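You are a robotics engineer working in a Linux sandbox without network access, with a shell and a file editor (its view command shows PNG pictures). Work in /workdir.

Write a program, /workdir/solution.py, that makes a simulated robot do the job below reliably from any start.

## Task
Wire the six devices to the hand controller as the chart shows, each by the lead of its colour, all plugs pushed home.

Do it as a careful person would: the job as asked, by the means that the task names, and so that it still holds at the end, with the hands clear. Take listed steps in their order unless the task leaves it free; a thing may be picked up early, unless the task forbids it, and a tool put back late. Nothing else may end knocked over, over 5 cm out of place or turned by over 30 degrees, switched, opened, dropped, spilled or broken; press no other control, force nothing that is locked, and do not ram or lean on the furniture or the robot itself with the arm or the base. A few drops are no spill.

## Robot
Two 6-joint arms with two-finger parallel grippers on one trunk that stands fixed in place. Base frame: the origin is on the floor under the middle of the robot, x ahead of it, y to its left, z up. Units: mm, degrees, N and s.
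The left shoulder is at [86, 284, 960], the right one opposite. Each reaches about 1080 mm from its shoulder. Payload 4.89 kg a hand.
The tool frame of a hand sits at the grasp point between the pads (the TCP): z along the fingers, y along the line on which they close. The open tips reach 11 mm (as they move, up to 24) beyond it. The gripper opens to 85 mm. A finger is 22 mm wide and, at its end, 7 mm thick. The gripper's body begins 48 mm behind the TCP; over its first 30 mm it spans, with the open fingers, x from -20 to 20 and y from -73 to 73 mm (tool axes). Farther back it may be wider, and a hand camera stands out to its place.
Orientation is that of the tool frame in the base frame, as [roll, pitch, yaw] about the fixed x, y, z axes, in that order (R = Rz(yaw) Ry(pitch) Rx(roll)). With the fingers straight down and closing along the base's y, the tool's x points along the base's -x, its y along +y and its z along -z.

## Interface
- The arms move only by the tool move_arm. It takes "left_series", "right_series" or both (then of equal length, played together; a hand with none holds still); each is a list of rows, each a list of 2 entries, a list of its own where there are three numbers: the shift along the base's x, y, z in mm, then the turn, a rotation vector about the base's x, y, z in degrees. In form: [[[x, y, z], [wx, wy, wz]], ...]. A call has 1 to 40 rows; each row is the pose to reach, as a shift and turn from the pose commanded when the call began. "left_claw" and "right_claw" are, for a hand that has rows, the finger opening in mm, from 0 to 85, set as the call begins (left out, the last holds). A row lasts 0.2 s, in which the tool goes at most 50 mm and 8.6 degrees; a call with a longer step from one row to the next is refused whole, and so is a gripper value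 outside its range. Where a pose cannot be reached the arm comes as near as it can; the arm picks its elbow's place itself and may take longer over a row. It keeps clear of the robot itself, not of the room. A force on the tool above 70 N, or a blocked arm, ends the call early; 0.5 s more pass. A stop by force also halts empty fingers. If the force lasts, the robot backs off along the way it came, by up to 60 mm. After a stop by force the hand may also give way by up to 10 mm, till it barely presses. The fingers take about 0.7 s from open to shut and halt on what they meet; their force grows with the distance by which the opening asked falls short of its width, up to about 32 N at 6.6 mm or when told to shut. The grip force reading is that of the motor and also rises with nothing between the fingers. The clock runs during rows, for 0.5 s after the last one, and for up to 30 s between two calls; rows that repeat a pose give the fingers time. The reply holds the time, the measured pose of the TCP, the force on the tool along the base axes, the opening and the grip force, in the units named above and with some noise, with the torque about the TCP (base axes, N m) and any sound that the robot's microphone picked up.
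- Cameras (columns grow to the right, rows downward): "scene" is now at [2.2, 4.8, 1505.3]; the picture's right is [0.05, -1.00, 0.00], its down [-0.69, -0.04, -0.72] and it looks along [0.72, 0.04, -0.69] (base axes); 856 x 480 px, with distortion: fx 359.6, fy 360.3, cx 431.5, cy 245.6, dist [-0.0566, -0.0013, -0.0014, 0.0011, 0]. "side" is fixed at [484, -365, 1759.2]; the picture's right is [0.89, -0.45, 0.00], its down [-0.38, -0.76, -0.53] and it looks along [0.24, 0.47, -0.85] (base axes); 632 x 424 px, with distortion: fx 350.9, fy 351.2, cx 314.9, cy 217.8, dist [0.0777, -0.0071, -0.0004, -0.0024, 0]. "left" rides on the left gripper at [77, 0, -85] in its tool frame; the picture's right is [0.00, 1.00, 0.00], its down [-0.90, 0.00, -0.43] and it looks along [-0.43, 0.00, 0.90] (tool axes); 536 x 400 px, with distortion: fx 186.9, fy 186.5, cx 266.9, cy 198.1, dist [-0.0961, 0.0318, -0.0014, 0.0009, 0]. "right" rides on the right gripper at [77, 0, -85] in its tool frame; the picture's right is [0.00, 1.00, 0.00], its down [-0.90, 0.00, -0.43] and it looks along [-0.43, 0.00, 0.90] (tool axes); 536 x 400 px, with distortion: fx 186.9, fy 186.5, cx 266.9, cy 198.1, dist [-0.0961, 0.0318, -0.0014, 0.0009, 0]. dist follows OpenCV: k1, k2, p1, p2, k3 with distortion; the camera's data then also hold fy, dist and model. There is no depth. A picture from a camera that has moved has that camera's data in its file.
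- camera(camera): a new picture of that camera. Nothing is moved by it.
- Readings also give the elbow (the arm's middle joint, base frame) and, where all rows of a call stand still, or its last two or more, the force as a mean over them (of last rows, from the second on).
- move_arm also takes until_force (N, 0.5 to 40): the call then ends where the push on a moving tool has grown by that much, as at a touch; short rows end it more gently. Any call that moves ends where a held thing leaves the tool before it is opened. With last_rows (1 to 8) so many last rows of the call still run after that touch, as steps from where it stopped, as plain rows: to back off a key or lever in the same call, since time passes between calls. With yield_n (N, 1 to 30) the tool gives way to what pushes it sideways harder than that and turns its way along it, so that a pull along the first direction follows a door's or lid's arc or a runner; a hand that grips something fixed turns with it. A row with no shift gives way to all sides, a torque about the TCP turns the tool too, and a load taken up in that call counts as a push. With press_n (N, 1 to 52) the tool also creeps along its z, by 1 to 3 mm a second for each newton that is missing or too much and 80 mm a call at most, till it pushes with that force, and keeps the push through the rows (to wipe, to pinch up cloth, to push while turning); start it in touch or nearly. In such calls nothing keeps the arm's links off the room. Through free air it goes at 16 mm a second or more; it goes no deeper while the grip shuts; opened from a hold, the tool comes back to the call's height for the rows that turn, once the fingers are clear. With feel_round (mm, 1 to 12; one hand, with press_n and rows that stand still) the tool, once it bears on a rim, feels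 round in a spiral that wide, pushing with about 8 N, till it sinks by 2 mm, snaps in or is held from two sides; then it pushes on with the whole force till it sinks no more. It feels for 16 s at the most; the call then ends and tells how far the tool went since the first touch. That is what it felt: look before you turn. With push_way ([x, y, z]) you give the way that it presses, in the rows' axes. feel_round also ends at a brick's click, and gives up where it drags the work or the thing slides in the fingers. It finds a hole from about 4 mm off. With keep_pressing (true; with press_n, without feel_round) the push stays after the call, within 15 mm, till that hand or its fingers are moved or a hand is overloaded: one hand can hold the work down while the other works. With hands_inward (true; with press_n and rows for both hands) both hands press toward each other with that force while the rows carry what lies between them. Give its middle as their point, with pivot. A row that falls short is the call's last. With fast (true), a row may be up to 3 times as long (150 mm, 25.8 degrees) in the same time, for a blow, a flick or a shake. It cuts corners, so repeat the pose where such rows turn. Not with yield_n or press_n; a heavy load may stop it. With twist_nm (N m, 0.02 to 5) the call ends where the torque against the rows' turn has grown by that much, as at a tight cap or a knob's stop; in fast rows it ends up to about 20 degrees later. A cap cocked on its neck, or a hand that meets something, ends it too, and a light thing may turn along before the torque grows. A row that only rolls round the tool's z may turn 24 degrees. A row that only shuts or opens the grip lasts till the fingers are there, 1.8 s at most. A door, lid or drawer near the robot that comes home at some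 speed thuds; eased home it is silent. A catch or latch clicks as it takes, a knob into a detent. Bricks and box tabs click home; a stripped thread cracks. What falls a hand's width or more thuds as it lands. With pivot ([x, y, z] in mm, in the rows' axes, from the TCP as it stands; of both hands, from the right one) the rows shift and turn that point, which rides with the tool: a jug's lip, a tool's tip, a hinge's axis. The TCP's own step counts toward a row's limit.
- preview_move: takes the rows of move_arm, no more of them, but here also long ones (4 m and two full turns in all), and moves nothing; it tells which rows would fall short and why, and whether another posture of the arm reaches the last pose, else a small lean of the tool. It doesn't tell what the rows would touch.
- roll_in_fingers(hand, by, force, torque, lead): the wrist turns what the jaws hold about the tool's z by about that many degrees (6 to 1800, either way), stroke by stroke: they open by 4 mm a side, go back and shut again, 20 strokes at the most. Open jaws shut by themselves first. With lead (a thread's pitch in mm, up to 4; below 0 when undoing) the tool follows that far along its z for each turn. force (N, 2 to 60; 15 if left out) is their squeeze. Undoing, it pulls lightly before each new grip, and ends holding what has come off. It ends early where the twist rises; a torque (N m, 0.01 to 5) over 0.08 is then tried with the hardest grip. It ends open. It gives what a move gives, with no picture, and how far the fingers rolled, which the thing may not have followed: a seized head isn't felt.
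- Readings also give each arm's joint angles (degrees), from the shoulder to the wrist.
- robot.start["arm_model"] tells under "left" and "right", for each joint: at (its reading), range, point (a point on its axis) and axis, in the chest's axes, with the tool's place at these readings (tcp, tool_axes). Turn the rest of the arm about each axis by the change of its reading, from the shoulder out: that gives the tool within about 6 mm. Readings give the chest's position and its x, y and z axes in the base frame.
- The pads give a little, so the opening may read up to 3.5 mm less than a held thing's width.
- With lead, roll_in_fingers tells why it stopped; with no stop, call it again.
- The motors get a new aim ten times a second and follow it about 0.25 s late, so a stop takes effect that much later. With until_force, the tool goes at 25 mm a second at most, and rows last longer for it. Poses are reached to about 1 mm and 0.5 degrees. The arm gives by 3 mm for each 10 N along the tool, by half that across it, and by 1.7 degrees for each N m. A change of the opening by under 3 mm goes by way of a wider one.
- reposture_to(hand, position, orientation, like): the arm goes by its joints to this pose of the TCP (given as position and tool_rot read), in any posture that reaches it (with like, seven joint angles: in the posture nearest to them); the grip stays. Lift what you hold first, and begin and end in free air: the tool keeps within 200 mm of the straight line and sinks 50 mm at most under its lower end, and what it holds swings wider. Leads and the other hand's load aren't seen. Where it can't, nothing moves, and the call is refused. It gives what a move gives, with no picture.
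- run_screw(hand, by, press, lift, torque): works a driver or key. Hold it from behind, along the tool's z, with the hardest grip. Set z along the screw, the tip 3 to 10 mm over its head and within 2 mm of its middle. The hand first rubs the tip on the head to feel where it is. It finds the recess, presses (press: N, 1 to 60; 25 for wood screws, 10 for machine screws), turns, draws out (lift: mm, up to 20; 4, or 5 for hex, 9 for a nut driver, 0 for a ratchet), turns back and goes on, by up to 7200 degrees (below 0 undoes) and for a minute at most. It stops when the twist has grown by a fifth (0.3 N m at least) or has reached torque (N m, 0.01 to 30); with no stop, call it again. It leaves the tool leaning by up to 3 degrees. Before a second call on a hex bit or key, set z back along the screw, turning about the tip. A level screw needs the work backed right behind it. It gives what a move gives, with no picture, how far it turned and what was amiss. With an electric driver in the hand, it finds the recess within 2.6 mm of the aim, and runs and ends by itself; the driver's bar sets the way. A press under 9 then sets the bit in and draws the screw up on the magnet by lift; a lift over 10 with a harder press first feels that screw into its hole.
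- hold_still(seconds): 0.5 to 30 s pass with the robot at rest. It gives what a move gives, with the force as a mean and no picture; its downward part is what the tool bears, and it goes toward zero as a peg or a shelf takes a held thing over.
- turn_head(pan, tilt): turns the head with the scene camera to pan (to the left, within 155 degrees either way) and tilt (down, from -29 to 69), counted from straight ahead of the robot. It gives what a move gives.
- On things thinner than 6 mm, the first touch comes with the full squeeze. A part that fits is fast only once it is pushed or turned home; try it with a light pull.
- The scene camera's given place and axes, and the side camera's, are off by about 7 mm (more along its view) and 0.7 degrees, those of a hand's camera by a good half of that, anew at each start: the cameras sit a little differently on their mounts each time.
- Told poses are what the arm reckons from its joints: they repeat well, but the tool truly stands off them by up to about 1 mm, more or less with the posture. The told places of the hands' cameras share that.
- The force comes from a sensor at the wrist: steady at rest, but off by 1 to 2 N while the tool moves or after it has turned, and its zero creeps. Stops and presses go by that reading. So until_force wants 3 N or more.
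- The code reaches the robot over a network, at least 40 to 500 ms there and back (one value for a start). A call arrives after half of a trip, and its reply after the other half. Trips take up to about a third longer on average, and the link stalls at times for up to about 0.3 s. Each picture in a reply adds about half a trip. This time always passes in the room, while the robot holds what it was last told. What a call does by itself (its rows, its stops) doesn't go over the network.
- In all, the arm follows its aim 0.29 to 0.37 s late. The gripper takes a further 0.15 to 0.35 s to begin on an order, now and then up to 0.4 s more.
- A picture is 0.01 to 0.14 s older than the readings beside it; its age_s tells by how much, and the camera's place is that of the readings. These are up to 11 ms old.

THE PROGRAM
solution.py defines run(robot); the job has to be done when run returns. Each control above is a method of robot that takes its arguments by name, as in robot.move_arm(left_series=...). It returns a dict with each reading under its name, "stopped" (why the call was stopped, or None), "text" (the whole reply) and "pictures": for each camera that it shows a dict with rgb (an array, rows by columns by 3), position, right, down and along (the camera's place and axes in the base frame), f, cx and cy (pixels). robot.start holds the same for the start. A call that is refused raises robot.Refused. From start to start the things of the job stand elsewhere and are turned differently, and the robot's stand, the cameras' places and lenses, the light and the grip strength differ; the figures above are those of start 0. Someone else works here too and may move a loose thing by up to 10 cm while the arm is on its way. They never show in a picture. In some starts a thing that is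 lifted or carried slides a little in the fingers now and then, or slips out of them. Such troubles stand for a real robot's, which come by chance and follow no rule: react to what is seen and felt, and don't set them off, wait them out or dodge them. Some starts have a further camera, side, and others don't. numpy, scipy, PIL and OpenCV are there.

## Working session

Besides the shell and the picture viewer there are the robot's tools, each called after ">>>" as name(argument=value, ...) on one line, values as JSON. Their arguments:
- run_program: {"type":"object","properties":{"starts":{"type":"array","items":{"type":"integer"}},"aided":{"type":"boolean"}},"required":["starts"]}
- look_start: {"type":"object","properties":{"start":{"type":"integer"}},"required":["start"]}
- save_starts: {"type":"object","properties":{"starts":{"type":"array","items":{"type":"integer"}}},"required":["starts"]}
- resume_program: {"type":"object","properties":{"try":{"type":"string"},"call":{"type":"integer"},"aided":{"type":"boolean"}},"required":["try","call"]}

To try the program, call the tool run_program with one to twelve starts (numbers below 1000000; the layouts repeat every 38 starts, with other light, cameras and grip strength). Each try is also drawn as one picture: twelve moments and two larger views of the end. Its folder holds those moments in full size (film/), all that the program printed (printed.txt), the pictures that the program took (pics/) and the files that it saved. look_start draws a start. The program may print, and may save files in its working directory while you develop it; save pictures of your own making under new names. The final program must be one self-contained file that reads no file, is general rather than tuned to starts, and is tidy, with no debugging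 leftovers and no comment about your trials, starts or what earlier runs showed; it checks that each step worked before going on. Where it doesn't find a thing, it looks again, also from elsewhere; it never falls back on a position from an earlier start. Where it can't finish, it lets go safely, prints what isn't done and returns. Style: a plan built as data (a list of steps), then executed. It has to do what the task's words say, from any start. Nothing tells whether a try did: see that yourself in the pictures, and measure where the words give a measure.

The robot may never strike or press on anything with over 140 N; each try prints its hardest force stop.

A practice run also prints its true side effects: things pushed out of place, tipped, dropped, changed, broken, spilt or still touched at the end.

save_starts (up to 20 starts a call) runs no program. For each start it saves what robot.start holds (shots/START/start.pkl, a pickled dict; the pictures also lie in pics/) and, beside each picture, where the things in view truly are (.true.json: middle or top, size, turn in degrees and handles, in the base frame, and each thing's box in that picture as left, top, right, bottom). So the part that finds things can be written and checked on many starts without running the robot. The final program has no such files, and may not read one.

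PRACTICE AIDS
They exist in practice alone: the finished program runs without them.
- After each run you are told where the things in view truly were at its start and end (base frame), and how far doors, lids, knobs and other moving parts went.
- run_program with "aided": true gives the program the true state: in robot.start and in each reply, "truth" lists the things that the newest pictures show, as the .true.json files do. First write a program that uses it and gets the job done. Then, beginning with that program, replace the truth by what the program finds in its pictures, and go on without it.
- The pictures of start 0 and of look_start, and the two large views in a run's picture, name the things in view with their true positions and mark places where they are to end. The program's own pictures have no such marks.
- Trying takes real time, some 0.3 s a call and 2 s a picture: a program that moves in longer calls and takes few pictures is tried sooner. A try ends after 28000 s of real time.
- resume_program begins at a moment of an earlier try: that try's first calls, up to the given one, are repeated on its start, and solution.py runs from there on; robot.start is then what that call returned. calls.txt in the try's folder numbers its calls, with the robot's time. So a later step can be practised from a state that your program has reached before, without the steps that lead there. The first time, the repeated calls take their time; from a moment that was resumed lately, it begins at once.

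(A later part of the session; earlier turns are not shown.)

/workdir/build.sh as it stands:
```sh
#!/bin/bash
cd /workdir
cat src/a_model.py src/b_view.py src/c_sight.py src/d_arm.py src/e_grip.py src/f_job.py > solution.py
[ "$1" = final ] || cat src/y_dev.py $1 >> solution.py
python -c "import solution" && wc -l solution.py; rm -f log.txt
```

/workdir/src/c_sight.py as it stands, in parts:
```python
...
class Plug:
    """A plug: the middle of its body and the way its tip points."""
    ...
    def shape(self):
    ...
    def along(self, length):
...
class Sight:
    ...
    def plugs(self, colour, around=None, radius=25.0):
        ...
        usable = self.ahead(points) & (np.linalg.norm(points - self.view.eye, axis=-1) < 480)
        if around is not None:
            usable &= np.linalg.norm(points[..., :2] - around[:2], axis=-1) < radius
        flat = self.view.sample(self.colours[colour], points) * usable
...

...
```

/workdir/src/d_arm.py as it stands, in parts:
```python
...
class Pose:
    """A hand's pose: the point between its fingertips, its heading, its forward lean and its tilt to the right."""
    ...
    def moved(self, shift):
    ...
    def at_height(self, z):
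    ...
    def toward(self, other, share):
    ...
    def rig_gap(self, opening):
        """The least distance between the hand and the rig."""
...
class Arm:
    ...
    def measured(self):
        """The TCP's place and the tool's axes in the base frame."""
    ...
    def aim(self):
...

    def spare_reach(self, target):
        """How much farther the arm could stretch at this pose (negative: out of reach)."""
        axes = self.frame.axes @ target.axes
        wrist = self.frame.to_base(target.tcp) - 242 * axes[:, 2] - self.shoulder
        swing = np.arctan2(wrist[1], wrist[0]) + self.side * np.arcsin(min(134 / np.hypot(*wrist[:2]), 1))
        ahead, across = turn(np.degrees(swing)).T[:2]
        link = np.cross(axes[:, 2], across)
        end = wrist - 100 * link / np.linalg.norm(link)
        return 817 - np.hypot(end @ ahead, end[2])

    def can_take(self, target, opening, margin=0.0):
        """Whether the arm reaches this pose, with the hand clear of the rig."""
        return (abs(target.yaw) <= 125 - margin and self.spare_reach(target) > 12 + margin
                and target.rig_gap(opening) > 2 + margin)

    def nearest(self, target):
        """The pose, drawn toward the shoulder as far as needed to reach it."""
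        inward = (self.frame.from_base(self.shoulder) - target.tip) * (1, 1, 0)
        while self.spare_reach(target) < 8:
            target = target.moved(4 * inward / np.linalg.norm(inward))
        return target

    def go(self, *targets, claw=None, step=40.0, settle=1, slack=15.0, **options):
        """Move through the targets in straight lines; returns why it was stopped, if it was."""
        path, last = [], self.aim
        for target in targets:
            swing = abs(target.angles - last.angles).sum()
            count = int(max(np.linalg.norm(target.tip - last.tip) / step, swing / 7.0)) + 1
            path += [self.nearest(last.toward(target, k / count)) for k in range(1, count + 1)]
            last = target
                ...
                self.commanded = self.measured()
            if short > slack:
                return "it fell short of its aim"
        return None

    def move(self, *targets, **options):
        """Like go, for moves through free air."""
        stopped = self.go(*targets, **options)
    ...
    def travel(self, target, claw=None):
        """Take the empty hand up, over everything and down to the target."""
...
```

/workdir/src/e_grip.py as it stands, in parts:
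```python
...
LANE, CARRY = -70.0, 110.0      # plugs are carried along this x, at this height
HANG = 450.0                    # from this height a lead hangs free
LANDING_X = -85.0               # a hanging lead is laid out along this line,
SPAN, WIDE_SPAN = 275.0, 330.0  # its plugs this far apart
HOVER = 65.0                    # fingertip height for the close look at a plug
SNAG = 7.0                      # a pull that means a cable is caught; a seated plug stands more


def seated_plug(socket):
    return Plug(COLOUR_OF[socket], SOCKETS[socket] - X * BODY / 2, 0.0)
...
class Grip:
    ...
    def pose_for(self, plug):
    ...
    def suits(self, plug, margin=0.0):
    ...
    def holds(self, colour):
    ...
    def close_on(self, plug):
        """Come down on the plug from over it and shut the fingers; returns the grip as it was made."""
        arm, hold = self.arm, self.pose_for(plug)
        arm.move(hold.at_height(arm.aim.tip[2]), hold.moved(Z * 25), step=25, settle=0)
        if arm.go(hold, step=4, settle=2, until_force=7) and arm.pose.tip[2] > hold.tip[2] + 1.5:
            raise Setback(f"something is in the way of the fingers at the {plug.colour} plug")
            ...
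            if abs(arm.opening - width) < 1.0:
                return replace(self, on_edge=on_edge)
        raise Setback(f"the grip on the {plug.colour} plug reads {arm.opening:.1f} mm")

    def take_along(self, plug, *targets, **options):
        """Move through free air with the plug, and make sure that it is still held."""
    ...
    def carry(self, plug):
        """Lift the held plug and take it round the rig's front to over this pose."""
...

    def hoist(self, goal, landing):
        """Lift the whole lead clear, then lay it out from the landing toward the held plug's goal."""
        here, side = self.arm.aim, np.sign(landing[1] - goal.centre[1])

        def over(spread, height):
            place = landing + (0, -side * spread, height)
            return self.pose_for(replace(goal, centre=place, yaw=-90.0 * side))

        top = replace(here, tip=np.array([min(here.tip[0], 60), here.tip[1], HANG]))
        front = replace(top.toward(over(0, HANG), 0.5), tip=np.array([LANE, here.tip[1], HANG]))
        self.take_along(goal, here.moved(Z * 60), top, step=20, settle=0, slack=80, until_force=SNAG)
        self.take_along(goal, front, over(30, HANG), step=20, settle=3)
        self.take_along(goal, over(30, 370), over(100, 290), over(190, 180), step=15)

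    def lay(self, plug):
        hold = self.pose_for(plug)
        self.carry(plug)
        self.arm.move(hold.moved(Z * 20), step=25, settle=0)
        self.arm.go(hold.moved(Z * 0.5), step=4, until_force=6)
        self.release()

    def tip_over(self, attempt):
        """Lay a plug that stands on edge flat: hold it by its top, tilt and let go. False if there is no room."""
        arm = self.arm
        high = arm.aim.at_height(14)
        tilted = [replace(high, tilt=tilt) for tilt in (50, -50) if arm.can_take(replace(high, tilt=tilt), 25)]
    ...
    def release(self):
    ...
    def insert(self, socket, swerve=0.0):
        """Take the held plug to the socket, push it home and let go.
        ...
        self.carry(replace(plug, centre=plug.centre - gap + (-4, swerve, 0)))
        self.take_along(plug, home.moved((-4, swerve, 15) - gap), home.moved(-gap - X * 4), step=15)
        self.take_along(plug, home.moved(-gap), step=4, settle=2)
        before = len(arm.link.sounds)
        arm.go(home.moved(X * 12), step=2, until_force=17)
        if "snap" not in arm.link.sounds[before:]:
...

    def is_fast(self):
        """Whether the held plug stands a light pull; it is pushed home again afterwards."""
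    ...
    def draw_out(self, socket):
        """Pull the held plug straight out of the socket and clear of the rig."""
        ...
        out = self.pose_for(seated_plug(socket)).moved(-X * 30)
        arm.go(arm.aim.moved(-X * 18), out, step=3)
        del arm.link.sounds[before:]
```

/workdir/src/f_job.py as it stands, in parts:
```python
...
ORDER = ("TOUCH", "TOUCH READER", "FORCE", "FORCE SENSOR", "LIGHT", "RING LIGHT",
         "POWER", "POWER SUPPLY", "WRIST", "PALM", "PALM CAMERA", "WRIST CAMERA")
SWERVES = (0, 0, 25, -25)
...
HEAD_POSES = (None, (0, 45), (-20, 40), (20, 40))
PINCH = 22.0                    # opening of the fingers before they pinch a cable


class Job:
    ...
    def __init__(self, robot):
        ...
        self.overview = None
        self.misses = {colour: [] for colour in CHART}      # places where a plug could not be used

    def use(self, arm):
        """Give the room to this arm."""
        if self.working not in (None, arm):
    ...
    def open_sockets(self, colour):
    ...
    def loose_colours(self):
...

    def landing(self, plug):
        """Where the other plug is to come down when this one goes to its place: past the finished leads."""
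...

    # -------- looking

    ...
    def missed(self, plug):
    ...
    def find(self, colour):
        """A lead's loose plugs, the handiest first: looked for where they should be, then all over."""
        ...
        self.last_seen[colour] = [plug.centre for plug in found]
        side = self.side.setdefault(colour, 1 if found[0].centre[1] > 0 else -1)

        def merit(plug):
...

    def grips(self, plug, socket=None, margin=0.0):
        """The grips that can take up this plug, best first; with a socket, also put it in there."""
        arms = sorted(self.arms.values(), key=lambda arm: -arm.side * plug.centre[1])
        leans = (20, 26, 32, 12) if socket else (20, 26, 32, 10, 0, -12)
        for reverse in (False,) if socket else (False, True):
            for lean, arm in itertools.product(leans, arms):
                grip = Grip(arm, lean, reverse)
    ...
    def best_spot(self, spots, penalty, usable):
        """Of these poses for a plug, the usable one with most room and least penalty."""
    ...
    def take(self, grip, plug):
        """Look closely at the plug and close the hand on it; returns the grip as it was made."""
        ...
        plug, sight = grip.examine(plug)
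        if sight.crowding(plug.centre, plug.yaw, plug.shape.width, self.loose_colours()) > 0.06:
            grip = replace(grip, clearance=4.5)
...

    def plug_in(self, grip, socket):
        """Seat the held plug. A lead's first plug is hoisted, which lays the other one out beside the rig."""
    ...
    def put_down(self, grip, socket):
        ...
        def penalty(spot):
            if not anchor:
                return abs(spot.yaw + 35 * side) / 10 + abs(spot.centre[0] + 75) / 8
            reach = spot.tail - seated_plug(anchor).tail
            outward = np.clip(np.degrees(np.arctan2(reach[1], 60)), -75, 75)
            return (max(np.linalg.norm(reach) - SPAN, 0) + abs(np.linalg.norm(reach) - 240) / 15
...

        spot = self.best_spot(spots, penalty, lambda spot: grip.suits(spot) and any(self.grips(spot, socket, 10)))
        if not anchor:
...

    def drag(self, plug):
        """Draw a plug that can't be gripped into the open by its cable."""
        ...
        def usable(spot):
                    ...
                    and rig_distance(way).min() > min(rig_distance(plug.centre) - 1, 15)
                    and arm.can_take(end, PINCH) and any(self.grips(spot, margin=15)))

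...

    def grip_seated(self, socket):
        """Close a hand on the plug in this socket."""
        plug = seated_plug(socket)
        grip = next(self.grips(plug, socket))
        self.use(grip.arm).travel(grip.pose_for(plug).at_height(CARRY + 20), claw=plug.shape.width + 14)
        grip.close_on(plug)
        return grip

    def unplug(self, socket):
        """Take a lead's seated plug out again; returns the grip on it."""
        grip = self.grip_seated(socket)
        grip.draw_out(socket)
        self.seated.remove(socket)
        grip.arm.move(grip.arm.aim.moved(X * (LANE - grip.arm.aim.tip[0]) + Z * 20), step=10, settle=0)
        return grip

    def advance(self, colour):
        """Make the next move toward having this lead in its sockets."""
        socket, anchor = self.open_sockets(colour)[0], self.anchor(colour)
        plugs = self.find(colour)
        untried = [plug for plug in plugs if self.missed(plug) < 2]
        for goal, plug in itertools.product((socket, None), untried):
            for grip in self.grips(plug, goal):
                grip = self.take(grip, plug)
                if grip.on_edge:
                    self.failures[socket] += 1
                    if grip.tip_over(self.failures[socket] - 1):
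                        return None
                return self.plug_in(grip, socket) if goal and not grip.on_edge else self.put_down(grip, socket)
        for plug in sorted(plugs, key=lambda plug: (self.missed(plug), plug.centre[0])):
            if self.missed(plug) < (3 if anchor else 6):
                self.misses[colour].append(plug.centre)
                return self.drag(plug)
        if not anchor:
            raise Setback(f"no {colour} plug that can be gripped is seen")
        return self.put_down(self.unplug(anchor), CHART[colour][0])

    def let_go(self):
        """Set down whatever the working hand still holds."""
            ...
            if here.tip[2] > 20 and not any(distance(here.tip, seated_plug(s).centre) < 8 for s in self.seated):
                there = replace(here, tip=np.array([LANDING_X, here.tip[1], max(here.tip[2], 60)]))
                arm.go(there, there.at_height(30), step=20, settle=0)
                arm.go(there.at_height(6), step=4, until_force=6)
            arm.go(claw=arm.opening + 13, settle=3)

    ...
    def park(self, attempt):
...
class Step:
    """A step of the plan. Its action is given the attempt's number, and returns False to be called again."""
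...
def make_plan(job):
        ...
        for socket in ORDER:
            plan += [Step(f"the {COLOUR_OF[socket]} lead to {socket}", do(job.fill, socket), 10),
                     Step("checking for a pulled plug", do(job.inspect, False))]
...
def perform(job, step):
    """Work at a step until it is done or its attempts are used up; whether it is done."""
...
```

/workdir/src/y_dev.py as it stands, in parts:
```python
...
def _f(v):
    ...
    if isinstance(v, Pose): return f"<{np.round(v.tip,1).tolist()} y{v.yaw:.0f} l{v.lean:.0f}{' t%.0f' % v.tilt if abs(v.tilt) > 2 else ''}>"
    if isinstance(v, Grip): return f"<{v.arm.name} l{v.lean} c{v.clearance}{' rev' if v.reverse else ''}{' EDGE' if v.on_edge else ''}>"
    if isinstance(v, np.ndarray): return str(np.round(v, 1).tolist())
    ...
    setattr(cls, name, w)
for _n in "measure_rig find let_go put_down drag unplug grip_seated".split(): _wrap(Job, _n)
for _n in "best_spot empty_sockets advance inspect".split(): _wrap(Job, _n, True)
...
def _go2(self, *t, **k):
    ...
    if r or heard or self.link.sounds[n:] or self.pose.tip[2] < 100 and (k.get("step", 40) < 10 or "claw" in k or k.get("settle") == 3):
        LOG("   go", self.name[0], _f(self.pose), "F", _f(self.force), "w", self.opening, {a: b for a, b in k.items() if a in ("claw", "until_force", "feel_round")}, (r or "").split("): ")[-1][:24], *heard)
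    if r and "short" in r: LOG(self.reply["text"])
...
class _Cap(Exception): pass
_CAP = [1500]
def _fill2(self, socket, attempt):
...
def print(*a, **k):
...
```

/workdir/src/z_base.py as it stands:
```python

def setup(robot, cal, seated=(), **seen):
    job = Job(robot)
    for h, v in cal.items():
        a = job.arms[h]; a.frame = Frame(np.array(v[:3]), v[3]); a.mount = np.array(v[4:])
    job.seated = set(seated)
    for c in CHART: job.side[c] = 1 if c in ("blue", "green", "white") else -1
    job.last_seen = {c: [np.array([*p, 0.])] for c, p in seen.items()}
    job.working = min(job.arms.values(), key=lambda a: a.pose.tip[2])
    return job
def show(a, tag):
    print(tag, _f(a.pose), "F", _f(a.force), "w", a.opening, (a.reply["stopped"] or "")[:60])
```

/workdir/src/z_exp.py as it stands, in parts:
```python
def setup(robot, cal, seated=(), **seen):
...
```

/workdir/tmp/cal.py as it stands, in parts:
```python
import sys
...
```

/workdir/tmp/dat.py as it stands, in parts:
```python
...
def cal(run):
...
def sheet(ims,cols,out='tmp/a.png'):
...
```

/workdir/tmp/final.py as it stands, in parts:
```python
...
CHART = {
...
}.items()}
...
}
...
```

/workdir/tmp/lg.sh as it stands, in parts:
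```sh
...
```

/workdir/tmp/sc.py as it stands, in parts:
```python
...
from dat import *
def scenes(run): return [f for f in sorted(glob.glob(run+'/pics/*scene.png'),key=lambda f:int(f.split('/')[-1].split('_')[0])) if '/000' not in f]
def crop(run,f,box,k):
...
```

```bash
cd /workdir && grep -h "!!" runs/01[2346]*/log.txt | sed 's/^\[[^]]*\] //' | sed 's/[0-9.]\+ mm/N mm/; s/ in [A-Z ]*$//; s/yellow\|green\|blue\|red\|white\|black/C/' | cut -c1-110 | sort | uniq -c | sort -rn; grep -l "slipped" runs/*/log.txt; grep -B6 -A3 "fell short" runs/016_start6/log.txt | grep "^\[" | cut -c1-170 | head -30; tmp/lg.sh 016_start12 250 420 | grep -v "   pic\|true" | head -70
```

```text
    105 !! insert the plug did not go home
     37 !! close_on the grip on the C plug reads N mm
     19 !! drag neither the C plug nor its cable can be gripped
     14 !! examine the C plug is not where it was seen
      4 !! advance no C plug that can be gripped is seen
      3 !! close_on something is in the way of the fingers at the C plug
      2 !! hoist the right hand was stopped: it fell short of its aim
      2 !! advance the C plug can't be gripped as it lies
      1 !! insert the left hand was stopped: stopped in row 4 (left hand): the held thing left the tool; the commanded
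      1 !! hoist the left hand was stopped: stopped in row 15 (left hand): the force on the tool changed by as much as
      1 !! drag the grip on the C cable reads N mm
[270 738] > draw_out <right l20 c1.5> PALM
[271 742]    go r <[-45.6, -69.2, 31.3] y-0 l21> F [0.6, 0.3, -0.3] w 16.7 {}  heard: pop
[272 743] < unplug <right l20 c1.5>
[272 743] > put_down  <right l20 c1.5> PALM
[272 743] < best_spot <white [-70.0, 270.0, 5.5] y0 s0.00>
[272 743] > hoist <right l20 c1.5> <white [-70.0, 270.0, 5.5] y0 s0.00> [-85.0, 545.0, 0.0]
[277 782]    go r <[-258.3, 195.4, 261.3] y-90 l21> F [-1.7, -3.3, 1.1] w 16.7 {} it fell short of its aim
[277 782] clock: 782.2
[277 782] !! hoist the right hand was stopped: it fell short of its aim
[277 782] scene
[278 782] PRINT the white lead to PALM CAMERA: the right hand was stopped: it fell short of its aim
[278 782] > let_go 
[280 792]    go r <[-117.4, 165.7, 7.8] y-90 l21> F [-1.2, 0.4, 4.2] w 16.7 {'until_force': 6} 
[281 795]    go r <[-118.3, 165.5, 8.8] y-90 l21> F [-0.3, -0.1, 0.2] w 30.0 {'claw': 29.7} 
[251 679] < find [<white [-18.1, 428.2, 5.5] y25 s0.84>, <white [12.4, 485.4, 5.5] y21 s0.89>]
[251 679] > examine <left l20 c1.5> <white [-18.1, 428.2, 5.5] y25 s0.84>
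[253 683] < examine [<white [-17.5, 428.7, 5.5] y25 s1.04>, ]
[256 691] < close_on <left l20 c1.5>
[256 691] > hoist <left l20 c1.5> <white [-15.0, -69.0, 32.0] y0 s0.00> [-85.0, 260.0, 0.0]
[260 722] > insert <left l20 c1.5> PALM 0
[267 740] < is_fast True
[269 743] == fill PALM CAMERA 0
[283 769] < find []
[283 769] > unplug  PALM
[283 769] > grip_seated  PALM
[287 781] < close_on <right l20 c1.5>
[287 781] < grip_seated <right l20 c1.5>
[287 781] > draw_out <right l20 c1.5> PALM
[289 786] < unplug <right l20 c1.5>
[289 786] > put_down  <right l20 c1.5> PALM
[289 786] < best_spot <white [-70.0, 285.0, 5.5] y-35 s0.00>
[289 786] > hoist <right l20 c1.5> <white [-70.0, 285.0, 5.5] y-35 s0.00> [-85.0, 560.0, 0.0]
[294 825] > lay <right l20 c1.5> <white [-70.0, 285.0, 5.5] y-35 s0.00>
[300 836] == fill PALM CAMERA 1
[319 875] < find [<white [-66.8, 292.7, 5.5] y-32 s0.82>, <white [-63.5, 301.3, 5.5] y-22 s0.58>]
[320 879] > examine <left l20 c1.5> <white [-66.8, 292.7, 5.5] y-32 s0.82>
[322 883] !! examine the white plug is not where it was seen
[323 883] > let_go 
[323 883] == fill PALM CAMERA 2
[341 917] < find [<white [-67.0, 292.9, 5.5] y-32 s0.83>, <white [-64.3, 301.4, 5.5] y-21 s0.63>]
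[342 921] > examine <left l20 c1.5> <white [-67.0, 292.9, 5.5] y-32 s0.83>
[344 925] !! examine the white plug is not where it was seen
[345 925] > let_go 
[345 925] == fill PALM CAMERA 3
[363 960] < find [<white [-66.9, 292.8, 5.5] y-32 s0.83>]
[363 960] > drag  <white [-66.9, 292.8, 5.5] y-32 s0.83>
[366 967] < best_spot <white [-36.9, 322.8, 5.5] y-32 s0.83>
[372 982] == fill PALM CAMERA 4
[390 1015] < find [<white [-33.2, 335.1, 5.5] y-15 s0.84>, <white [-29.5, 345.8, 5.5] y-4 s0.59>]
[391 1018] > examine <left l20 c1.5> <white [-33.2, 335.1, 5.5] y-15 s0.84>
[393 1022] < examine [<white [-31.7, 335.5, 5.5] y-13 s0.72>, ]
[396 1030] < close_on <left l20 c1.5 EDGE>
[396 1030] > tip_over <left l20 c1.5 EDGE> 0
[404 1050] < tip_over True
[405 1050] == fill PALM CAMERA 5
```

```bash
cd /workdir && grep -H "held thing left\|!! hoist the left" runs/01*/log.txt | grep '!!' | cut -c1-260; grep -c "moved\|Someone" runs/016*/printed.txt | head -3; python - <<'E'
import glob,re,numpy as np
# moves of loose plugs between the survey/find and the close look
P=r'<(\w+) (\[.*?\]) y(-?\d+) s([\d.]+)>'
for run in sorted(glob.glob('runs/01[2346]*')):
    L=open(run+'/log.txt').read().split('\n')
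    for i,l in enumerate(L):
        if '!! examine' in l: print(run,l[:80])
E
```

```text
runs/010_start34/log.txt:[080 142] !! hoist the left hand was stopped: stopped in row 9 (left hand): the held thing left the tool; the commanded pose is now the measured one
runs/016_start10/log.txt:[343 867] !! insert the left hand was stopped: stopped in row 4 (left hand): the held thing left the tool; the commanded pose is now the measured one
runs/016_start10/log.txt:[367 920] !! hoist the left hand was stopped: stopped in row 15 (left hand): the force on the tool changed by as much as was asked; the commanded pose now lies on the row's line, as far along as the tool got
runs/016_start10/printed.txt:0
runs/016_start11/printed.txt:0
runs/016_start12/printed.txt:0
runs/012_start1 [158 374] !! examine the white plug is not where it was seen
runs/012_start1 [163 388] !! examine the white plug is not where it was seen
runs/014_start5 [255 592] !! examine the white plug is not where it was seen
runs/014_start5 [277 630] !! examine the white plug is not where it was seen
runs/014_start5 [299 668] !! examine the white plug is not where it was seen
runs/014_start5 [375 805] !! examine the white plug is not where it was seen
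runs/014_start5 [424 894] !! examine the white plug is not where it was seen
runs/014_start5 [500 1033] !! examine the white plug is not where it was seen
runs/014_start5 [549 1123] !! examine the white plug is not where it was seen
runs/014_start5 [648 1304] !! examine the white plug is not where it was seen
runs/014_start5 [670 1342] !! examine the white plug is not where it was seen
runs/014_start5 [692 1380] !! examine the white plug is not where it was seen
runs/016_start12 [322 883] !! examine the white plug is not where it was seen
runs/016_start12 [344 925] !! examine the white plug is not where it was seen
```

```bash
cd /workdir && mkdir -p old/src_v3 && cp src/*.py old/src_v3/ && python - <<'E'
import re
def sub(f, a, b):
    s=open(f).read(); assert s.count(a)==1,(f,a,s.count(a)); open(f,'w').write(s.replace(a,b))
d='src/d_arm.py'
sub(d,'''    def spare_reach(self, target):
        """How much farther the arm could stretch at this pose (negative: out of reach)."""
        axes = self.frame.axes @ target.axes
        wrist = self.frame.to_base(target.tcp) - 242 * axes[:, 2] - self.shoulder
        swing = np.arctan2(wrist[1], wrist[0]) + self.side * np.arcsin(min(134 / np.hypot(*wrist[:2]), 1))
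        ahead, across = turn(np.degrees(swing)).T[:2]
        link = np.cross(axes[:, 2], across)
        end = wrist - 100 * link / np.linalg.norm(link)
        return 817 - np.hypot(end @ ahead, end[2])

    def can_take(self, target, opening, margin=0.0):
        """Whether the arm reaches this pose, with the hand clear of the rig."""
        return (abs(target.yaw) <= 125 - margin and self.spare_reach(target) > 12 + margin
                and target.rig_gap(opening) > 2 + margin)

    def nearest(self, target):
        """The pose, drawn toward the shoulder as far as needed to reach it."""
        inward = (self.frame.from_base(self.shoulder) - target.tip) * (1, 1, 0)
        while self.spare_reach(target) < 8:
''','''    def reserve(self, target):
        """How much farther the arm could stretch and the hand could turn at this pose; negative beyond that."""
        axes = self.frame.axes @ target.axes
        wrist = self.frame.to_base(target.tcp) - 242 * axes[:, 2] - self.shoulder
        swing = np.degrees(np.arctan2(wrist[1], wrist[0]) + self.side * np.arcsin(min(134 / np.hypot(*wrist[:2]), 1)))
        ahead, across = turn(swing).T[:2]
        link = np.cross(axes[:, 2], across)
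        end = wrist - 100 * link / np.linalg.norm(link)
        turned = max(abs(target.yaw), abs(target.yaw + self.frame.yaw - swing))
        return 817 - np.hypot(end @ ahead, end[2]), 160 - turned

    def can_take(self, target, opening, margin=0.0):
        """Whether the arm reaches this pose, with the hand clear of the rig."""
        stretch, turning = self.reserve(target)
        return stretch > 12 + margin and turning > margin and target.rig_gap(opening) > 2 + margin

    def nearest(self, target):
        """The pose, drawn toward the shoulder as far as needed to reach it."""
        inward = (self.frame.from_base(self.shoulder) - target.tip) * (1, 1, 0)
        while self.reserve(target)[0] < 8:
''')
sub(d,'''        """Move through the targets in straight lines; returns why it was stopped, if it was."""
''','''        """Move through the targets in straight lines; returns why it was stopped, if it was.

        Rows count from the robot's own aim, which touches shift. So wherever the hand has come
        to rest, its measured pose is taken as that aim.
        """
''')
sub(d,'''            if short > slack:
                return "it fell short of its aim"
        return None
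''','''            if short > slack:
                return "it fell short of its aim"
        if settle > 1:
            self.commanded = self.measured()
        return None
''')
sub(d,"slack=15.0","slack=25.0")

e='src/e_grip.py'
sub(e,'''LANDING_X = -85.0               # a hanging lead is laid out along this line,
SPAN, WIDE_SPAN = 275.0, 330.0  # its plugs this far apart
''','''LANDING_X = (-85, -60, -100)    # a hanging lead is laid out along one of these lines,
SPAN = 275.0                    # its plugs this far apart
''')
sub(e,'''SNAG = 7.0                      # a pull that means a cable is caught; a seated plug stands more
''','''SNAG = 7.0                      # a pull that means a cable is caught; a seated plug stands more
PUSH = 17.0                     # sends a plug home
ROCKING = (3, 6, 9, 0, -3, -6)  # changes of lean that free a plug wedged in its socket
''')
sub(e,'''hold.moved(Z * 25), step=25, settle=0)
        if arm.go(hold, step=4''','''hold.moved(Z * 25), step=25, settle=2)
        if arm.go(hold, step=4''')
sub(e,'''                return replace(self, on_edge=on_edge)
''','''                return replace(self, on_edge=on_edge, clearance=self.clearance + arm.pose.tip[2] - hold.tip[2])
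''')
s=open(e).read()
a=s.index('    def hoist('); b=s.index('    def tip_over(')
s=s[:a]+'''    def hoist(self, goal, landing):
        """Lift the whole lead clear, then lay it out from the landing toward the held plug's goal."""
        here = self.arm.aim
        x, y, _ = goal.centre - landing
        yaw = 90 * round(np.degrees(np.arctan2(y, x)) / 90)

        def over(spread, height):
            return self.pose_for(replace(goal, centre=landing + turn(yaw) @ (spread, 0, height), yaw=yaw))

        top = replace(here, tip=np.array([min(here.tip[0], 60), here.tip[1], HANG]))
        if here.tip[0] < LANE + 30:
            top = top.moved(Y * (landing[1] - here.tip[1]) / 2)
        front = replace(top.toward(over(0, HANG), 0.5), tip=np.array([LANE, top.tip[1], HANG]))
        self.take_along(goal, here.moved(Z * 60), top, step=20, settle=0, slack=80, until_force=SNAG)
        self.take_along(goal, front, over(30, HANG), step=20, settle=3)
        self.take_along(goal, over(30, 370), over(100, 290), over(190, 180), step=15)

    def lay(self, plug):
        """Come down from over this pose until the held plug lies there, and let go."""
        hold = self.pose_for(plug)
        self.arm.move(hold.at_height(CARRY), hold.moved(Z * 20), step=25, settle=2)
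        self.arm.go(hold.moved(Z * 0.5), step=4, until_force=6)
        self.release()

'''+s[b:]
a=s.index('        self.take_along(plug, home.moved((-4, swerve, 15)'); b=s.index('    def is_fast(')
s=s[:a]+'''        self.take_along(plug, home.moved((-4, swerve, 15) - gap), home.moved(-gap - X * 4), step=15, settle=2)
        self.take_along(plug, home.moved(-gap), step=4, settle=2)
        before = len(arm.link.sounds)
        if not any("snap" in arm.link.sounds[before:] for _ in self.pushes(socket)) or not self.is_fast():
            self.draw_out(socket)
            raise Setback(f"the plug did not go home in {socket}")
        self.release()

    def pushes(self, socket):
        """One push after another for as long as more are asked for: straight, feeling for the hole, rocking."""
        arm, plug, mouth = self.arm, seated_plug(socket), SOCKETS[socket] + X * 3
        home = self.pose_for(plug)
        press = dict(settle=3, press_n=PUSH, push_way=(arm.frame.axes @ X).tolist())
        yield arm.go(home.moved(X * 12), step=2, until_force=PUSH)
        entered = arm.pose.tip[0] > home.tip[0] - plug.shape.tip + 5
        for feel in (False, True) if entered else (True,):
            if feel:
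                yield arm.go(feel_round=5, **press)
            for change in ROCKING:
                here, lean = arm.aim, self.lean + change
                rocked = Pose(mouth + turn(-here.yaw, lean - here.lean) @ (here.tip - mouth), 0, lean)
                if self.holds(plug.colour) and arm.can_take(rocked, arm.opening, -2):
                    yield arm.go(rocked, **press)

'''+s[b:]
s=s.replace('''        arm.go(arm.aim.moved(-X * 18), out, step=3)
''','''        arm.go(arm.aim.moved(-X * 18), out, step=3, settle=2)
''')
open(e,'w').write(s)

c='src/c_sight.py'
sub(c,'''        if around is not None:
''','''        usable &= (points[..., 0] < BOARD[0][1]) | (abs(points[..., 1]) > BOARD[1][1] + 30)     # not the chart
        if around is not None:
''')

f='src/f_job.py'
sub(f,'''PINCH = 22.0                    # opening of the fingers before they pinch a cable
''','''PINCH = 22.0                    # opening of the fingers before they pinch a cable
PATIENCE = 4                    # moves on a lead's second plug before the lead is laid out anew
''')
sub(f,'''        self.misses = {colour: [] for colour in CHART}      # places where a plug could not be used
''','''        self.misses = {colour: [] for colour in CHART}      # places where a plug could not be used
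        self.layings = dict.fromkeys(CHART, 0)
        self.moves = dict.fromkeys(CHART, 0)                # since the lead was last laid out
''')
s=open(f).read()
a=s.index('    def landing('); b=s.index('    # -------- looking')
s=s[:a]+s[b:]
s=s.replace('''        side = self.side.setdefault(colour, 1 if found[0].centre[1] > 0 else -1)
''','''        if not anchor:
            self.side[colour] = 1 if sum(plug.centre[1] for plug in found) > 0 else -1
        side = self.side[colour]
''')
s=s.replace('''    def grips(self, plug, socket=None, margin=0.0):
        """The grips that can take up this plug, best first; with a socket, also put it in there."""
        arms = sorted(self.arms.values(), key=lambda arm: -arm.side * plug.centre[1])
''','''    def grips(self, plug, socket=None, margin=0.0):
        """The grips that can take up this plug, best first; with a socket, also put it in there."""
        arms = sorted(self.arms.values(), key=lambda arm: -arm.side * plug.centre[1])
        if not self.anchor(plug.colour):        # only that arm can lay the lead out on its side
            arms = [arm for arm in arms if arm.side == self.side[plug.colour]]
''')
s=s.replace("plug.shape.width, self.loose_colours()) > 0.06","plug.shape.width, CHART) > 0.06")
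a=s.index('    def plug_in('); b=s.index('    def drag(')
s=s[:a]+'''    def lay_out(self, grip, goal, landing):
        """Hoist a loose lead, which untwists it, and let its other plug come down at the landing."""
        colour = goal.colour
        self.last_seen[colour], self.misses[colour], self.moves[colour] = [landing], [], 0
        self.layings[colour] += 1
        grip.hoist(goal, landing)

    def plug_in(self, grip, socket):
        """Seat the held plug, or else lay it down again."""
        plug = seated_plug(socket)
        try:
            if not self.anchor(plug.colour):
                x = LANDING_X[self.layings[plug.colour] % len(LANDING_X)]
                self.lay_out(grip, plug, np.array([x, plug.centre[1] + SPAN * grip.arm.side, 0]))
            grip.insert(socket, SWERVES[self.failures[socket] % len(SWERVES)])
        except Setback as setback:
            self.failures[socket] += 1
            if not grip.holds(plug.colour):
                raise
            print(f"{socket}: {setback}")
            self.put_down(grip, socket)
        else:
            self.seated.add(socket)

    def put_down(self, grip, socket):
        """Lay the held plug on clear table, its cable stretched, so that a hand can take it to the socket."""
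        colour = COLOUR_OF[socket]
        anchor, side = self.anchor(colour), self.side[colour]

        def spots(xs, ys, yaws):
            return [Plug(colour, np.array([x, side * y, SHAPES[colour].height / 2]), side * yaw)
                    for x, y, yaw in itertools.product(xs, ys, yaws)]

        def usable(spot):
            return grip.suits(spot) and any(self.grips(spot, socket, 10))

        def strain(spot):
            reach = np.linalg.norm(spot.tail - seated_plug(anchor).tail)
            return (max(reach - SPAN, 0) + abs(reach - 240) / 5 + abs(spot.yaw - 70 * side) / 6
                    + abs(spot.centre[0] - LANDING_X[0]) / 8)

        if anchor:
            spot = self.best_spot(spots((-115, -100, -85, -70), range(-90, 400, 15), (35, 70, 100)), strain, usable)
            grip.carry(spot)
            self.last_seen[colour] = [spot.centre]
        else:
            choices = spots((110, 140), range(320, 510, 15), (0,)) + spots((-85, -70), range(0, 210, 15), (-90,))
            spot = self.best_spot(choices, lambda spot: abs(spot.yaw) / 4, usable)
            grip.back_away()
            self.lay_out(grip, spot, spot.along(20 - SPAN) * (1, 1, 0))
            self.last_seen[colour].append(spot.centre)
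        grip.lay(spot)

'''+s[b:]
s=s.replace('''    def drag(self, plug):''','''    def drag(self, plug, socket):''')
s=s.replace('''and any(self.grips(spot, margin=15)))''','''and any(self.grips(spot, socket, 10)))''')
a=s.index('    def grip_seated('); b=s.index('    def let_go(')
s=s[:a]+'''    def grip_seated(self, socket):
        """Close a hand on the plug in this socket, the hand from its lead's side if that reaches."""
        plug = seated_plug(socket)
        grip = min(self.grips(plug, socket), key=lambda grip: grip.arm.side != self.side[plug.colour])
        self.use(grip.arm).travel(grip.pose_for(plug).at_height(CARRY + 20), claw=plug.shape.width + 14)
        return grip.close_on(plug)

    def start_over(self, colour):
        """Take a half-finished lead out of its socket, lay it out anew and plug it in again."""
        anchor = self.anchor(colour)
        grip = self.grip_seated(anchor)
        grip.draw_out(anchor)
        self.seated.remove(anchor)
        self.side[colour] = grip.arm.side
        grip.back_away()
        self.plug_in(grip, CHART[colour][0])

    def advance(self, colour):
        """Make the next move toward having this lead in its sockets."""
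        socket, anchor = self.open_sockets(colour)[0], self.anchor(colour)
        self.moves[colour] += 1
        plugs = [] if anchor and self.moves[colour] > PATIENCE else self.find(colour)
        untried = [plug for plug in plugs if self.missed(plug) < 2]
        for goal, plug in itertools.product((socket, None), untried):
            for grip in self.grips(plug, goal):
                grip = self.take(grip, plug)
                if grip.on_edge and grip.tip_over(self.moves[colour]):
                    return self.misses[colour].append(plug.centre)
                return self.plug_in(grip, socket) if goal and not grip.on_edge else self.put_down(grip, socket)
        for plug in sorted(plugs, key=lambda plug: (self.missed(plug), plug.centre[0])):
            self.misses[colour].append(plug.centre)
            return self.drag(plug, socket if abs(plug.yaw) < 135 else None)
        if not anchor:
            raise Setback(f"no {colour} plug is seen")
        return self.start_over(colour)

'''+s[b:]
s=s.replace('''                there = replace(here, tip=np.array([LANDING_X, here.tip[1], max(here.tip[2], 60)]))
                arm.go(there, there.at_height(30), step=20, settle=0)
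                arm.go(there.at_height(6), step=4, until_force=6)
''','''                there = Pose(np.array([LANE, here.tip[1], max(here.tip[2], 60)]), 75 * arm.side, 20)
                arm.go(there, there.moved(Y * arm.side * there.tip[2] / 3).at_height(30), step=15, until_force=SNAG)
                arm.go(arm.aim.at_height(6), step=6, until_force=6)
''')
s=s.replace("until_force=17)","until_force=PUSH)").replace("do(job.fill, socket), 10)","do(job.fill, socket), 12)")
open(f,'w').write(s)
sub(e,'''    def hoist(self, goal, landing):''','''    def back_away(self):
        """Draw the hand back to the lane if it is low before the sockets."""
        here = self.arm.aim
        if here.tip[2] < CARRY and here.tip[0] > LANE and abs(here.tip[1]) < BOARD[1][1]:
            self.arm.move(here.moved(X * (LANE - here.tip[0]) + Z * 30), step=10, settle=0)

    def hoist(self, goal, landing):''')
y='src/y_dev.py'
sub(y,"drag unplug grip_seated","drag start_over grip_seated")
sub(y,"c{v.clearance}","c{v.clearance:.1f}")
sub(y,'"until_force", "feel_round")','"until_force", "feel_round", "press_n")')
sub(y,"_CAP = [1500]","_CAP = [1800]")
E
grep -n "spare_reach" -r src tmp/mock.py; cat tmp/mock.py; ./build.sh
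```

```text
"""Offline fuzz of the program's logic: kinematic robot, plugs as poses, perception stubbed, random troubles."""
import sys,pickle,subprocess,types,io,contextlib,traceback
import numpy as np
sys.path.insert(0,'/workdir/tmp')
src=''.join(open(f'/workdir/src/{n}.py').read() for n in 'a_model b_view c_sight d_arm e_grip f_job'.split())
S=types.ModuleType('S'); sys.modules['S']=S; exec(compile(src,'/workdir/tmp/final.py','exec'),S.__dict__); open('/workdir/tmp/final.py','w').write(src)
from scipy.spatial.transform import Rotation as Ro
import json
RIGS=pickle.load(open('/workdir/tmp/rigs.pkl','rb'))
def truth(s,frame):
    T={}
    for cc in ['scene','left','right','side']:
        try: L=json.load(open(f'/workdir/shots/{s%38}/pics/000_{cc}.true.json'))['things']
        except FileNotFoundError: continue
        for t in L:
            if 'plug' in t['name']: T[(t['name'],tuple(t['centre']))]=t
    out=[S.Plug(k[0].split()[0],frame.from_base(k[1]),S.wrap(t['yaw']+90-frame.yaw),.9) for k,t in T.items()]
    for c in S.CHART:
        for k in range(2-sum(p.colour==c for p in out)): out.append(S.Plug(c,np.array([20+50*k,-480+30*k,6.]),0,.9))
    return out
class Robot:
    class Refused(Exception): pass
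    def __init__(s,n,trouble):
        s.rng=np.random.default_rng(n); s.t=trouble; s.start=pickle.load(open(f'/workdir/shots/{n%38}/start.pkl','rb')); s.r=dict(s.start)
        q=RIGS[n%38]; s.frame=S.Frame(np.array([q[0],q[1],740.]),q[2]); s.plugs=truth(n,s.frame); s.held={}; s.seat={}; s.calls=0
    def bad(s,k=1): return s.rng.random()<s.t*k
    def pose(s,h):
        a=S.Arm.__new__(S.Arm); a.frame=s.frame; a.name=h; a.reply=s.r; return a.pose
    def move_arm(s,**k):
        s.calls+=1; h='left' if 'left_series' in k else 'right'; rows=k[h+'_series']; assert 1<=len(rows)<=40
        last=(np.zeros(3),Ro.identity())
        for p,w in rows:
            r=Ro.from_rotvec(w,degrees=True); assert np.isfinite(p).all()
            assert np.linalg.norm(p-last[0])<=50 and np.degrees((r*last[1].inv()).magnitude())<=8.6,(p,w,last); last=(np.array(p),r)
        assert 0<=k.get(h+'_claw',0)<=85
        if s.bad(.01): raise s.Refused('mock')
        R=s.r=dict(s.r); R['stopped']=None; R['text']=''; before=s.pose(h)
        if s.bad(.03): R['stopped']='force'; last=(np.array(rows[len(rows)//2][0]),Ro.from_rotvec(rows[len(rows)//2][1],degrees=True))
        R[h+'_position']=(R[h+'_position']+last[0]).tolist(); R[h+'_tool_rot']=(last[1]*Ro.from_euler('xyz',R[h+'_tool_rot'],degrees=True)).as_euler('xyz',degrees=True).tolist()
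        R[h+'_contact_force']=[0,0,0]; P=s.pose(h); claw=k.get(h+'_claw')
        if claw==0 and h not in s.held:
            near=[i for i,p in enumerate(s.plugs) if np.linalg.norm(p.centre-before.tip)<12]
            if near and not s.bad(): s.held[h]=(near[0],s.plugs[near[0]].yaw-P.yaw); R[h+'_gripper_width']=(s.plugs[near[0]].shape.height if s.bad() and s.plugs[near[0]].centre[2]<20 else s.plugs[near[0]].shape.width)-.2
            elif near or s.bad(): R[h+'_gripper_width']=s.rng.choice([0,20.])
            else: R[h+'_gripper_width']=3.; s.held[h]=(min(range(12),key=lambda i:S.distance(s.plugs[i].centre,P.tip)),None)
            R[h+'_finger_force']=30
        elif claw:
            if h in s.held and s.held[h][1] is not None and s.held[h][0] not in s.seat: s.fall(s.held[h][0])
            s.held.pop(h,None); R[h+'_gripper_width']=claw; R[h+'_finger_force']=0
        if h in s.held:
            i,dy=s.held[h]; p=s.plugs[i]
            if dy is None: s.plugs[i]=S.replace(p,centre=p.centre+(P.tip-before.tip)*(1,1,0)); return R
            p=s.plugs[i]=S.replace(p,centre=P.tip+(1,0,1),yaw=S.wrap(P.yaw+dy))
            for name,place in S.SOCKETS.items():
                d=p.centre-S.seated_plug(name).centre
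                if abs(d[1])<8 and abs(d[2])<8 and -0.5<d[0]<25:
                    R[h+'_position']=(R[h+'_position']-s.frame.axes@(S.X*d[0])).tolist(); s.plugs[i]=S.replace(p,centre=p.centre-S.X*d[0])
                    if 'until_force' in k: R['stopped']='touch'
                    if i not in s.seat and not s.bad(2): s.seat[i]=name; R['text']='heard a snap'
                elif s.seat.get(i)==name:
                    if d[0]<-5: del s.seat[i]; R['text']='heard a pop'
                    elif d[0]<-1: R[h+'_contact_force']=(s.frame.axes@S.X*4).tolist()
            j=next(j for j,q in enumerate(s.plugs) if q.colour==p.colour and j!=i)
            if j not in s.seat and P.tip[2]>440: s.plugs[j]=S.replace(s.plugs[j],centre=np.array([P.tip[0],P.tip[1],6.])+s.rng.normal(0,15+200*s.t,3)*(1,1,0),yaw=S.wrap(-P.yaw+s.rng.normal(0,20+400*s.t)))
            if i not in s.seat and s.bad(.2): s.held.pop(h); s.fall(i); R[h+'_gripper_width']=0
        if s.seat and s.bad(.02):
            i=s.rng.choice(list(s.seat))
            if i not in [v[0] for v in s.held.values()]: del s.seat[i]; s.fall(i); R['text']='heard a pop'
        return R
    def fall(s,i):
        p=s.plugs[i]; c=p.centre*(1,1,0)+(0,0,6)
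        if S.rig_distance(c)<10: c[0]=-30
        s.plugs[i]=S.replace(p,centre=c)
    def camera(s,camera): return dict(s.r,text='',pictures={camera:s.start['pictures'][camera]})
    def turn_head(s,**k): return s.r
    def hold_still(s,**k): return dict(s.r,text='')
class FakeSight:
    def __init__(s,arm): s.R=arm.link.robot; s.at=arm.pose.tip
    def plugs(s,colour,around=None,radius=25):
        return [p for i,p in enumerate(s.R.plugs) if p.colour==colour and i not in s.R.seat and not s.R.bad() and S.distance(p.centre,s.at if around is None else around)<(260 if around is None else radius)]
    def crowding(s,*a,**k): return .3*s.R.bad(2)
    def room(s,c): return np.full(S.MAP.shape[:2],30.)
    def cable(s,plug):
        for k in range(20): yield np.r_[plug.tail[:2],3.5]-6*k*S.turn(plug.yaw)[:,0],plug.yaw
    def __getattr__(s,n): return lambda *a,**k: 0.0
class FakePatch:
    def __init__(s,*a): pass
    def readings(s,p): return [S.replace(p,score=.1)]
S.Patch=FakePatch; S.Arm.look=lambda a:FakeSight(a)
def find_rig(job,attempt):
    for a in job.arms.values(): a.frame=job.link.robot.frame
S.Job.find_rig=find_rig; S.Job.measure_rig=lambda *a:None
cur=[None]
S.find_hole=lambda view,socket,reach: None if socket in cur[0].seat.values() else 1
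import os
if os.path.exists('/workdir/tmp/mock_extra.py'): exec(open('/workdir/tmp/mock_extra.py').read())
if __name__=='__main__':
    t=float(sys.argv[1]); ok=0; N=range(int(sys.argv[2]),int(sys.argv[3]))
    for n in N:
        r=cur[0]=Robot(n,t); out=io.StringIO()
        try:
            with contextlib.redirect_stdout(out): S.run(r)
        except Exception: print(n,traceback.format_exc()[-900:]); continue
        L=out.getvalue().strip().split('\n'); good=len(r.seat)==12 and all(S.COLOUR_OF[v]==r.plugs[i].colour for i,v in r.seat.items()); ok+=good
        if not good or 'All' not in L[-1] or len(sys.argv)>4: print(n,good,r.calls,len(L),L[-2:] if len(sys.argv)<5 else L)
    print('ok',ok,'of',len(N))
1378 solution.py
```

```bash
cd /workdir && python - <<'E'
def sub(f, a, b):
    s=open(f).read(); assert s.count(a)==1,(f,a,s.count(a)); open(f,'w').write(s.replace(a,b))
f='src/f_job.py'
sub(f,"spots((110, 140), range(320, 510, 15), (0,))","spots((130, 160), range(320, 510, 15), (0,))")
sub(f,"lambda spot: abs(spot.yaw) / 4, usable)","lambda spot: -spot.centre[0] / 10, usable)")
sub(f,"spot.along(20 - SPAN) * (1, 1, 0)","spot.along(40 - SPAN) * (1, 1, 0)")
E
./build.sh; time python tmp/mock.py 0 0 3; time python tmp/mock.py 0.08 0 10
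```

```text
1378 solution.py
ok 3 of 3
ok 10 of 10
real	0m5.873s
user	0m4.277s
sys	0m0.107s

real	0m25.053s
user	0m16.574s
sys	0m0.133s
```

```bash
cd /workdir && (cat src/z_base.py; python tmp/cal.py 016_start12; cat <<'E'
def _run(robot):
    job = setup(robot, CAL, ORDER[:10], white=(-85, 260), black=(-85, -260))
    job.layings = dict.fromkeys(CHART, 1)
    robot.camera(camera="scene")
    job.start_over("white"); robot.camera(camera="scene")
    perform(job, Step("white", functools.partial(job.fill, "PALM CAMERA"), 6))
    # forced: black is taken out and stowed
    g = job.grip_seated("WRIST"); g.draw_out("WRIST"); job.seated.remove("WRIST")
    job.overview = job.arms["right"].look()
    job.put_down(g, "WRIST"); robot.camera(camera="scene")
    perform(job, Step("black", functools.partial(job.fill, "WRIST"), 4)); robot.camera(camera="scene")
    perform(job, Step("black", functools.partial(job.fill, "WRIST CAMERA"), 6))
    job.park(0)
E
) > src/z_exp.py; ./build.sh src/z_exp.py
```

```text
1404 solution.py
```

>>> resume_program(try="016_start12", call=269, aided=true)

```text
start 12: the program ran to its end; ended at 1044 s after 105 calls; force stops 0; side effects: none; picture: runs/019_start12/film.png
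truly, at the start (base frame, mm): yellow lead middle [675.0, -508.0, 742.0]; yellow plug middle [751.0, -458.0, 746.0], turned -69.0 degrees; yellow plug middle [814.0, -470.0, 746.0], turned -69.0 degrees; blue lead middle [708.0, 269.0, 743.0]; blue plug middle [772.0, 208.0, 747.0], turned -120.0 degrees; blue plug middle [836.0, 203.0, 747.0], turned -124.0 degrees; white lead middle [678.0, 313.0, 745.0]; white plug middle [764.0, 325.0, 746.0], turned -63.0 degrees; white plug middle [802.0, 386.0, 745.0], turned -69.0 degrees; black lead middle [807.0, -388.0, 742.0]; black plug middle [895.0, -390.0, 745.0], turned -104.0 degrees; black plug middle [940.0, -436.0, 745.0], turned -104.0 degrees; green lead middle [716.0, 280.0, 745.0]; green plug middle [804.0, 264.0, 747.0], turned -86.0 degrees; green plug middle [860.0, 297.0, 746.0], turned -88.0 degrees; red lead middle [730.0, -638.0, 742.0]
truly, at the end (base frame, mm): yellow lead middle [719.0, 14.0, 777.0]; yellow plug middle [777.0, -77.0, 772.0], turned -90.0 degrees; yellow plug middle [841.0, 90.0, 825.0], turned -90.0 degrees; blue lead middle [704.0, 37.0, 772.0]; blue plug middle [777.0, 15.0, 772.0], turned -90.0 degrees; blue plug middle [840.0, 14.0, 825.0], turned -90.0 degrees; white lead middle [702.0, -102.0, 773.0]; white plug middle [774.0, -169.0, 772.0], turned -90.0 degrees; white plug middle [838.0, -62.0, 825.0], turned -89.0 degrees; black lead middle [702.0, -95.0, 773.0]; black plug middle [774.0, -31.0, 771.0], turned -90.0 degrees; black plug middle [838.0, -138.0, 826.0], turned -90.0 degrees; green lead middle [708.0, -182.0, 774.0]; green plug middle [777.0, -215.0, 772.0], turned -90.0 degrees; green plug middle [841.0, -214.0, 825.0], turned -90.0 degrees; red lead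 middle [706.0, -216.0, 772.0]
clock 1043.5 calls 105
```

```bash
cd /workdir && tmp/lg.sh 019_start12 0 200 | grep -v "   pic" ; cat > tmp/scn.py <<'E'
"""scn.py RUN [CALRUN]: all scene pictures of a run, cropped round the rig"""
import sys,glob
sys.path.insert(0,'/workdir/tmp')
from dat import *
run='runs/'+sys.argv[1]; fr=cal('runs/'+sys.argv[-1])['left'][0]; ims=[]
for f in sorted(glob.glob(run+'/pics/*scene.png'),key=lambda f:int(f.split('/')[-1].split('_')[0])):
    if '/000' in f: continue
    v=S.View(load(f[:-4]),fr); u,w=v.project(np.array([-30,0,0.])); k=1.35; box=(200,90,90)
    im=cv2.warpAffine(v.rgb,np.float32([[k,0,-k*(u-box[0])],[0,k,-k*(w-box[1])]]),(int(2*box[0]*k),int((box[1]+box[2])*k)),flags=cv2.INTER_CUBIC)
    im=np.clip(im*1.3,0,255).astype(np.uint8); cv2.putText(im,f.split('/')[-1][:3],(5,15),0,.5,(255,255,0),1); ims.append(im)
sheet(ims,3)
E
python tmp/scn.py 019_start12 016_start12
```

```text
[001 0] > start_over  white
[001 0] > grip_seated  PALM
[006 755] < close_on <left l20 c2.1>
[006 755] < grip_seated <left l20 c2.1>
[006 755] > draw_out <left l20 c2.1> PALM
[008 760] > hoist <left l20 c2.1> <white [-15.0, -69.0, 32.0] y0 s0.00> [-60.0, 206.0, 0.0]
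[012 790] > insert <left l20 c2.1> PALM 0
[019 808] < is_fast True
[022 811] == fill PALM CAMERA 0
[025 816] < find [<white [-83.5, 214.0, 5.5] y60 s0.91>]
[025 816] > examine <left l20 c1.5> <white [-83.5, 214.0, 5.5] y60 s0.91>
[027 821]       true white [-82.5, 213.7, 7.4] 58.0
[027 821] < examine [<white [-84.2, 214.4, 5.5] y58 s0.99>, ]
[030 829] < close_on <left l20 c1.3>
[030 829] > insert <left l20 c1.3> PALM CAMERA 0
[038 851] < is_fast True
[040 854] > grip_seated  WRIST
[046 872] < close_on <right l20 c1.3>
[046 872] < grip_seated <right l20 c1.3>
[046 872] > draw_out <right l20 c1.3> WRIST
[048 876]       true black [-45.0, 69.4, 30.0] 0.1
[048 876] > put_down  <right l20 c1.3> WRIST
[048 876] < best_spot <black [160.0, -320.0, 5.5] y0 s0.00>
[049 878] > hoist <right l20 c1.3> <black [160.0, -320.0, 5.5] y0 s0.00> [-75.0, -320.0, 0.0]
[053 908] > lay <right l20 c1.3> <black [160.0, -320.0, 5.5] y0 s0.00>
[058 917] == fill WRIST 0
[063 925] < find [<black [-89.3, -304.1, 5.5] y118 s0.92>, <black [164.4, -319.5, 5.5] y19 s0.84>]
[063 925] > examine <right l20 c1.5> <black [-89.3, -304.1, 5.5] y118 s0.92>
[066 933]       true black [-89.3, -304.2, 4.0] 119.1
[066 933] < examine [<black [-88.6, -305.2, 5.5] y119 s1.06>, ]
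[069 941] < close_on <right l20 c0.8>
[069 941] > hoist <right l20 c0.8> <black [-15.0, 69.0, 32.0] y0 s0.00> [-100.0, -206.0, 0.0]
[073 970] > insert <right l20 c0.8> WRIST 0
[080 988] < is_fast True
[083 992] == fill WRIST CAMERA 0
[086 997] < find [<black [-102.2, -202.2, 5.5] y-65 s0.90>]
[086 997] > examine <right l20 c1.5> <black [-102.2, -202.2, 5.5] y-65 s0.90>
[088 1002]       true black [-101.9, -202.1, 5.0] -64.9
[088 1002] < examine [<black [-103.2, -200.7, 5.5] y-66 s1.03>, ]
[091 1010] < close_on <right l20 c1.7>
[091 1010] > insert <right l20 c1.7> WRIST CAMERA 0
[099 1032] < is_fast True
```

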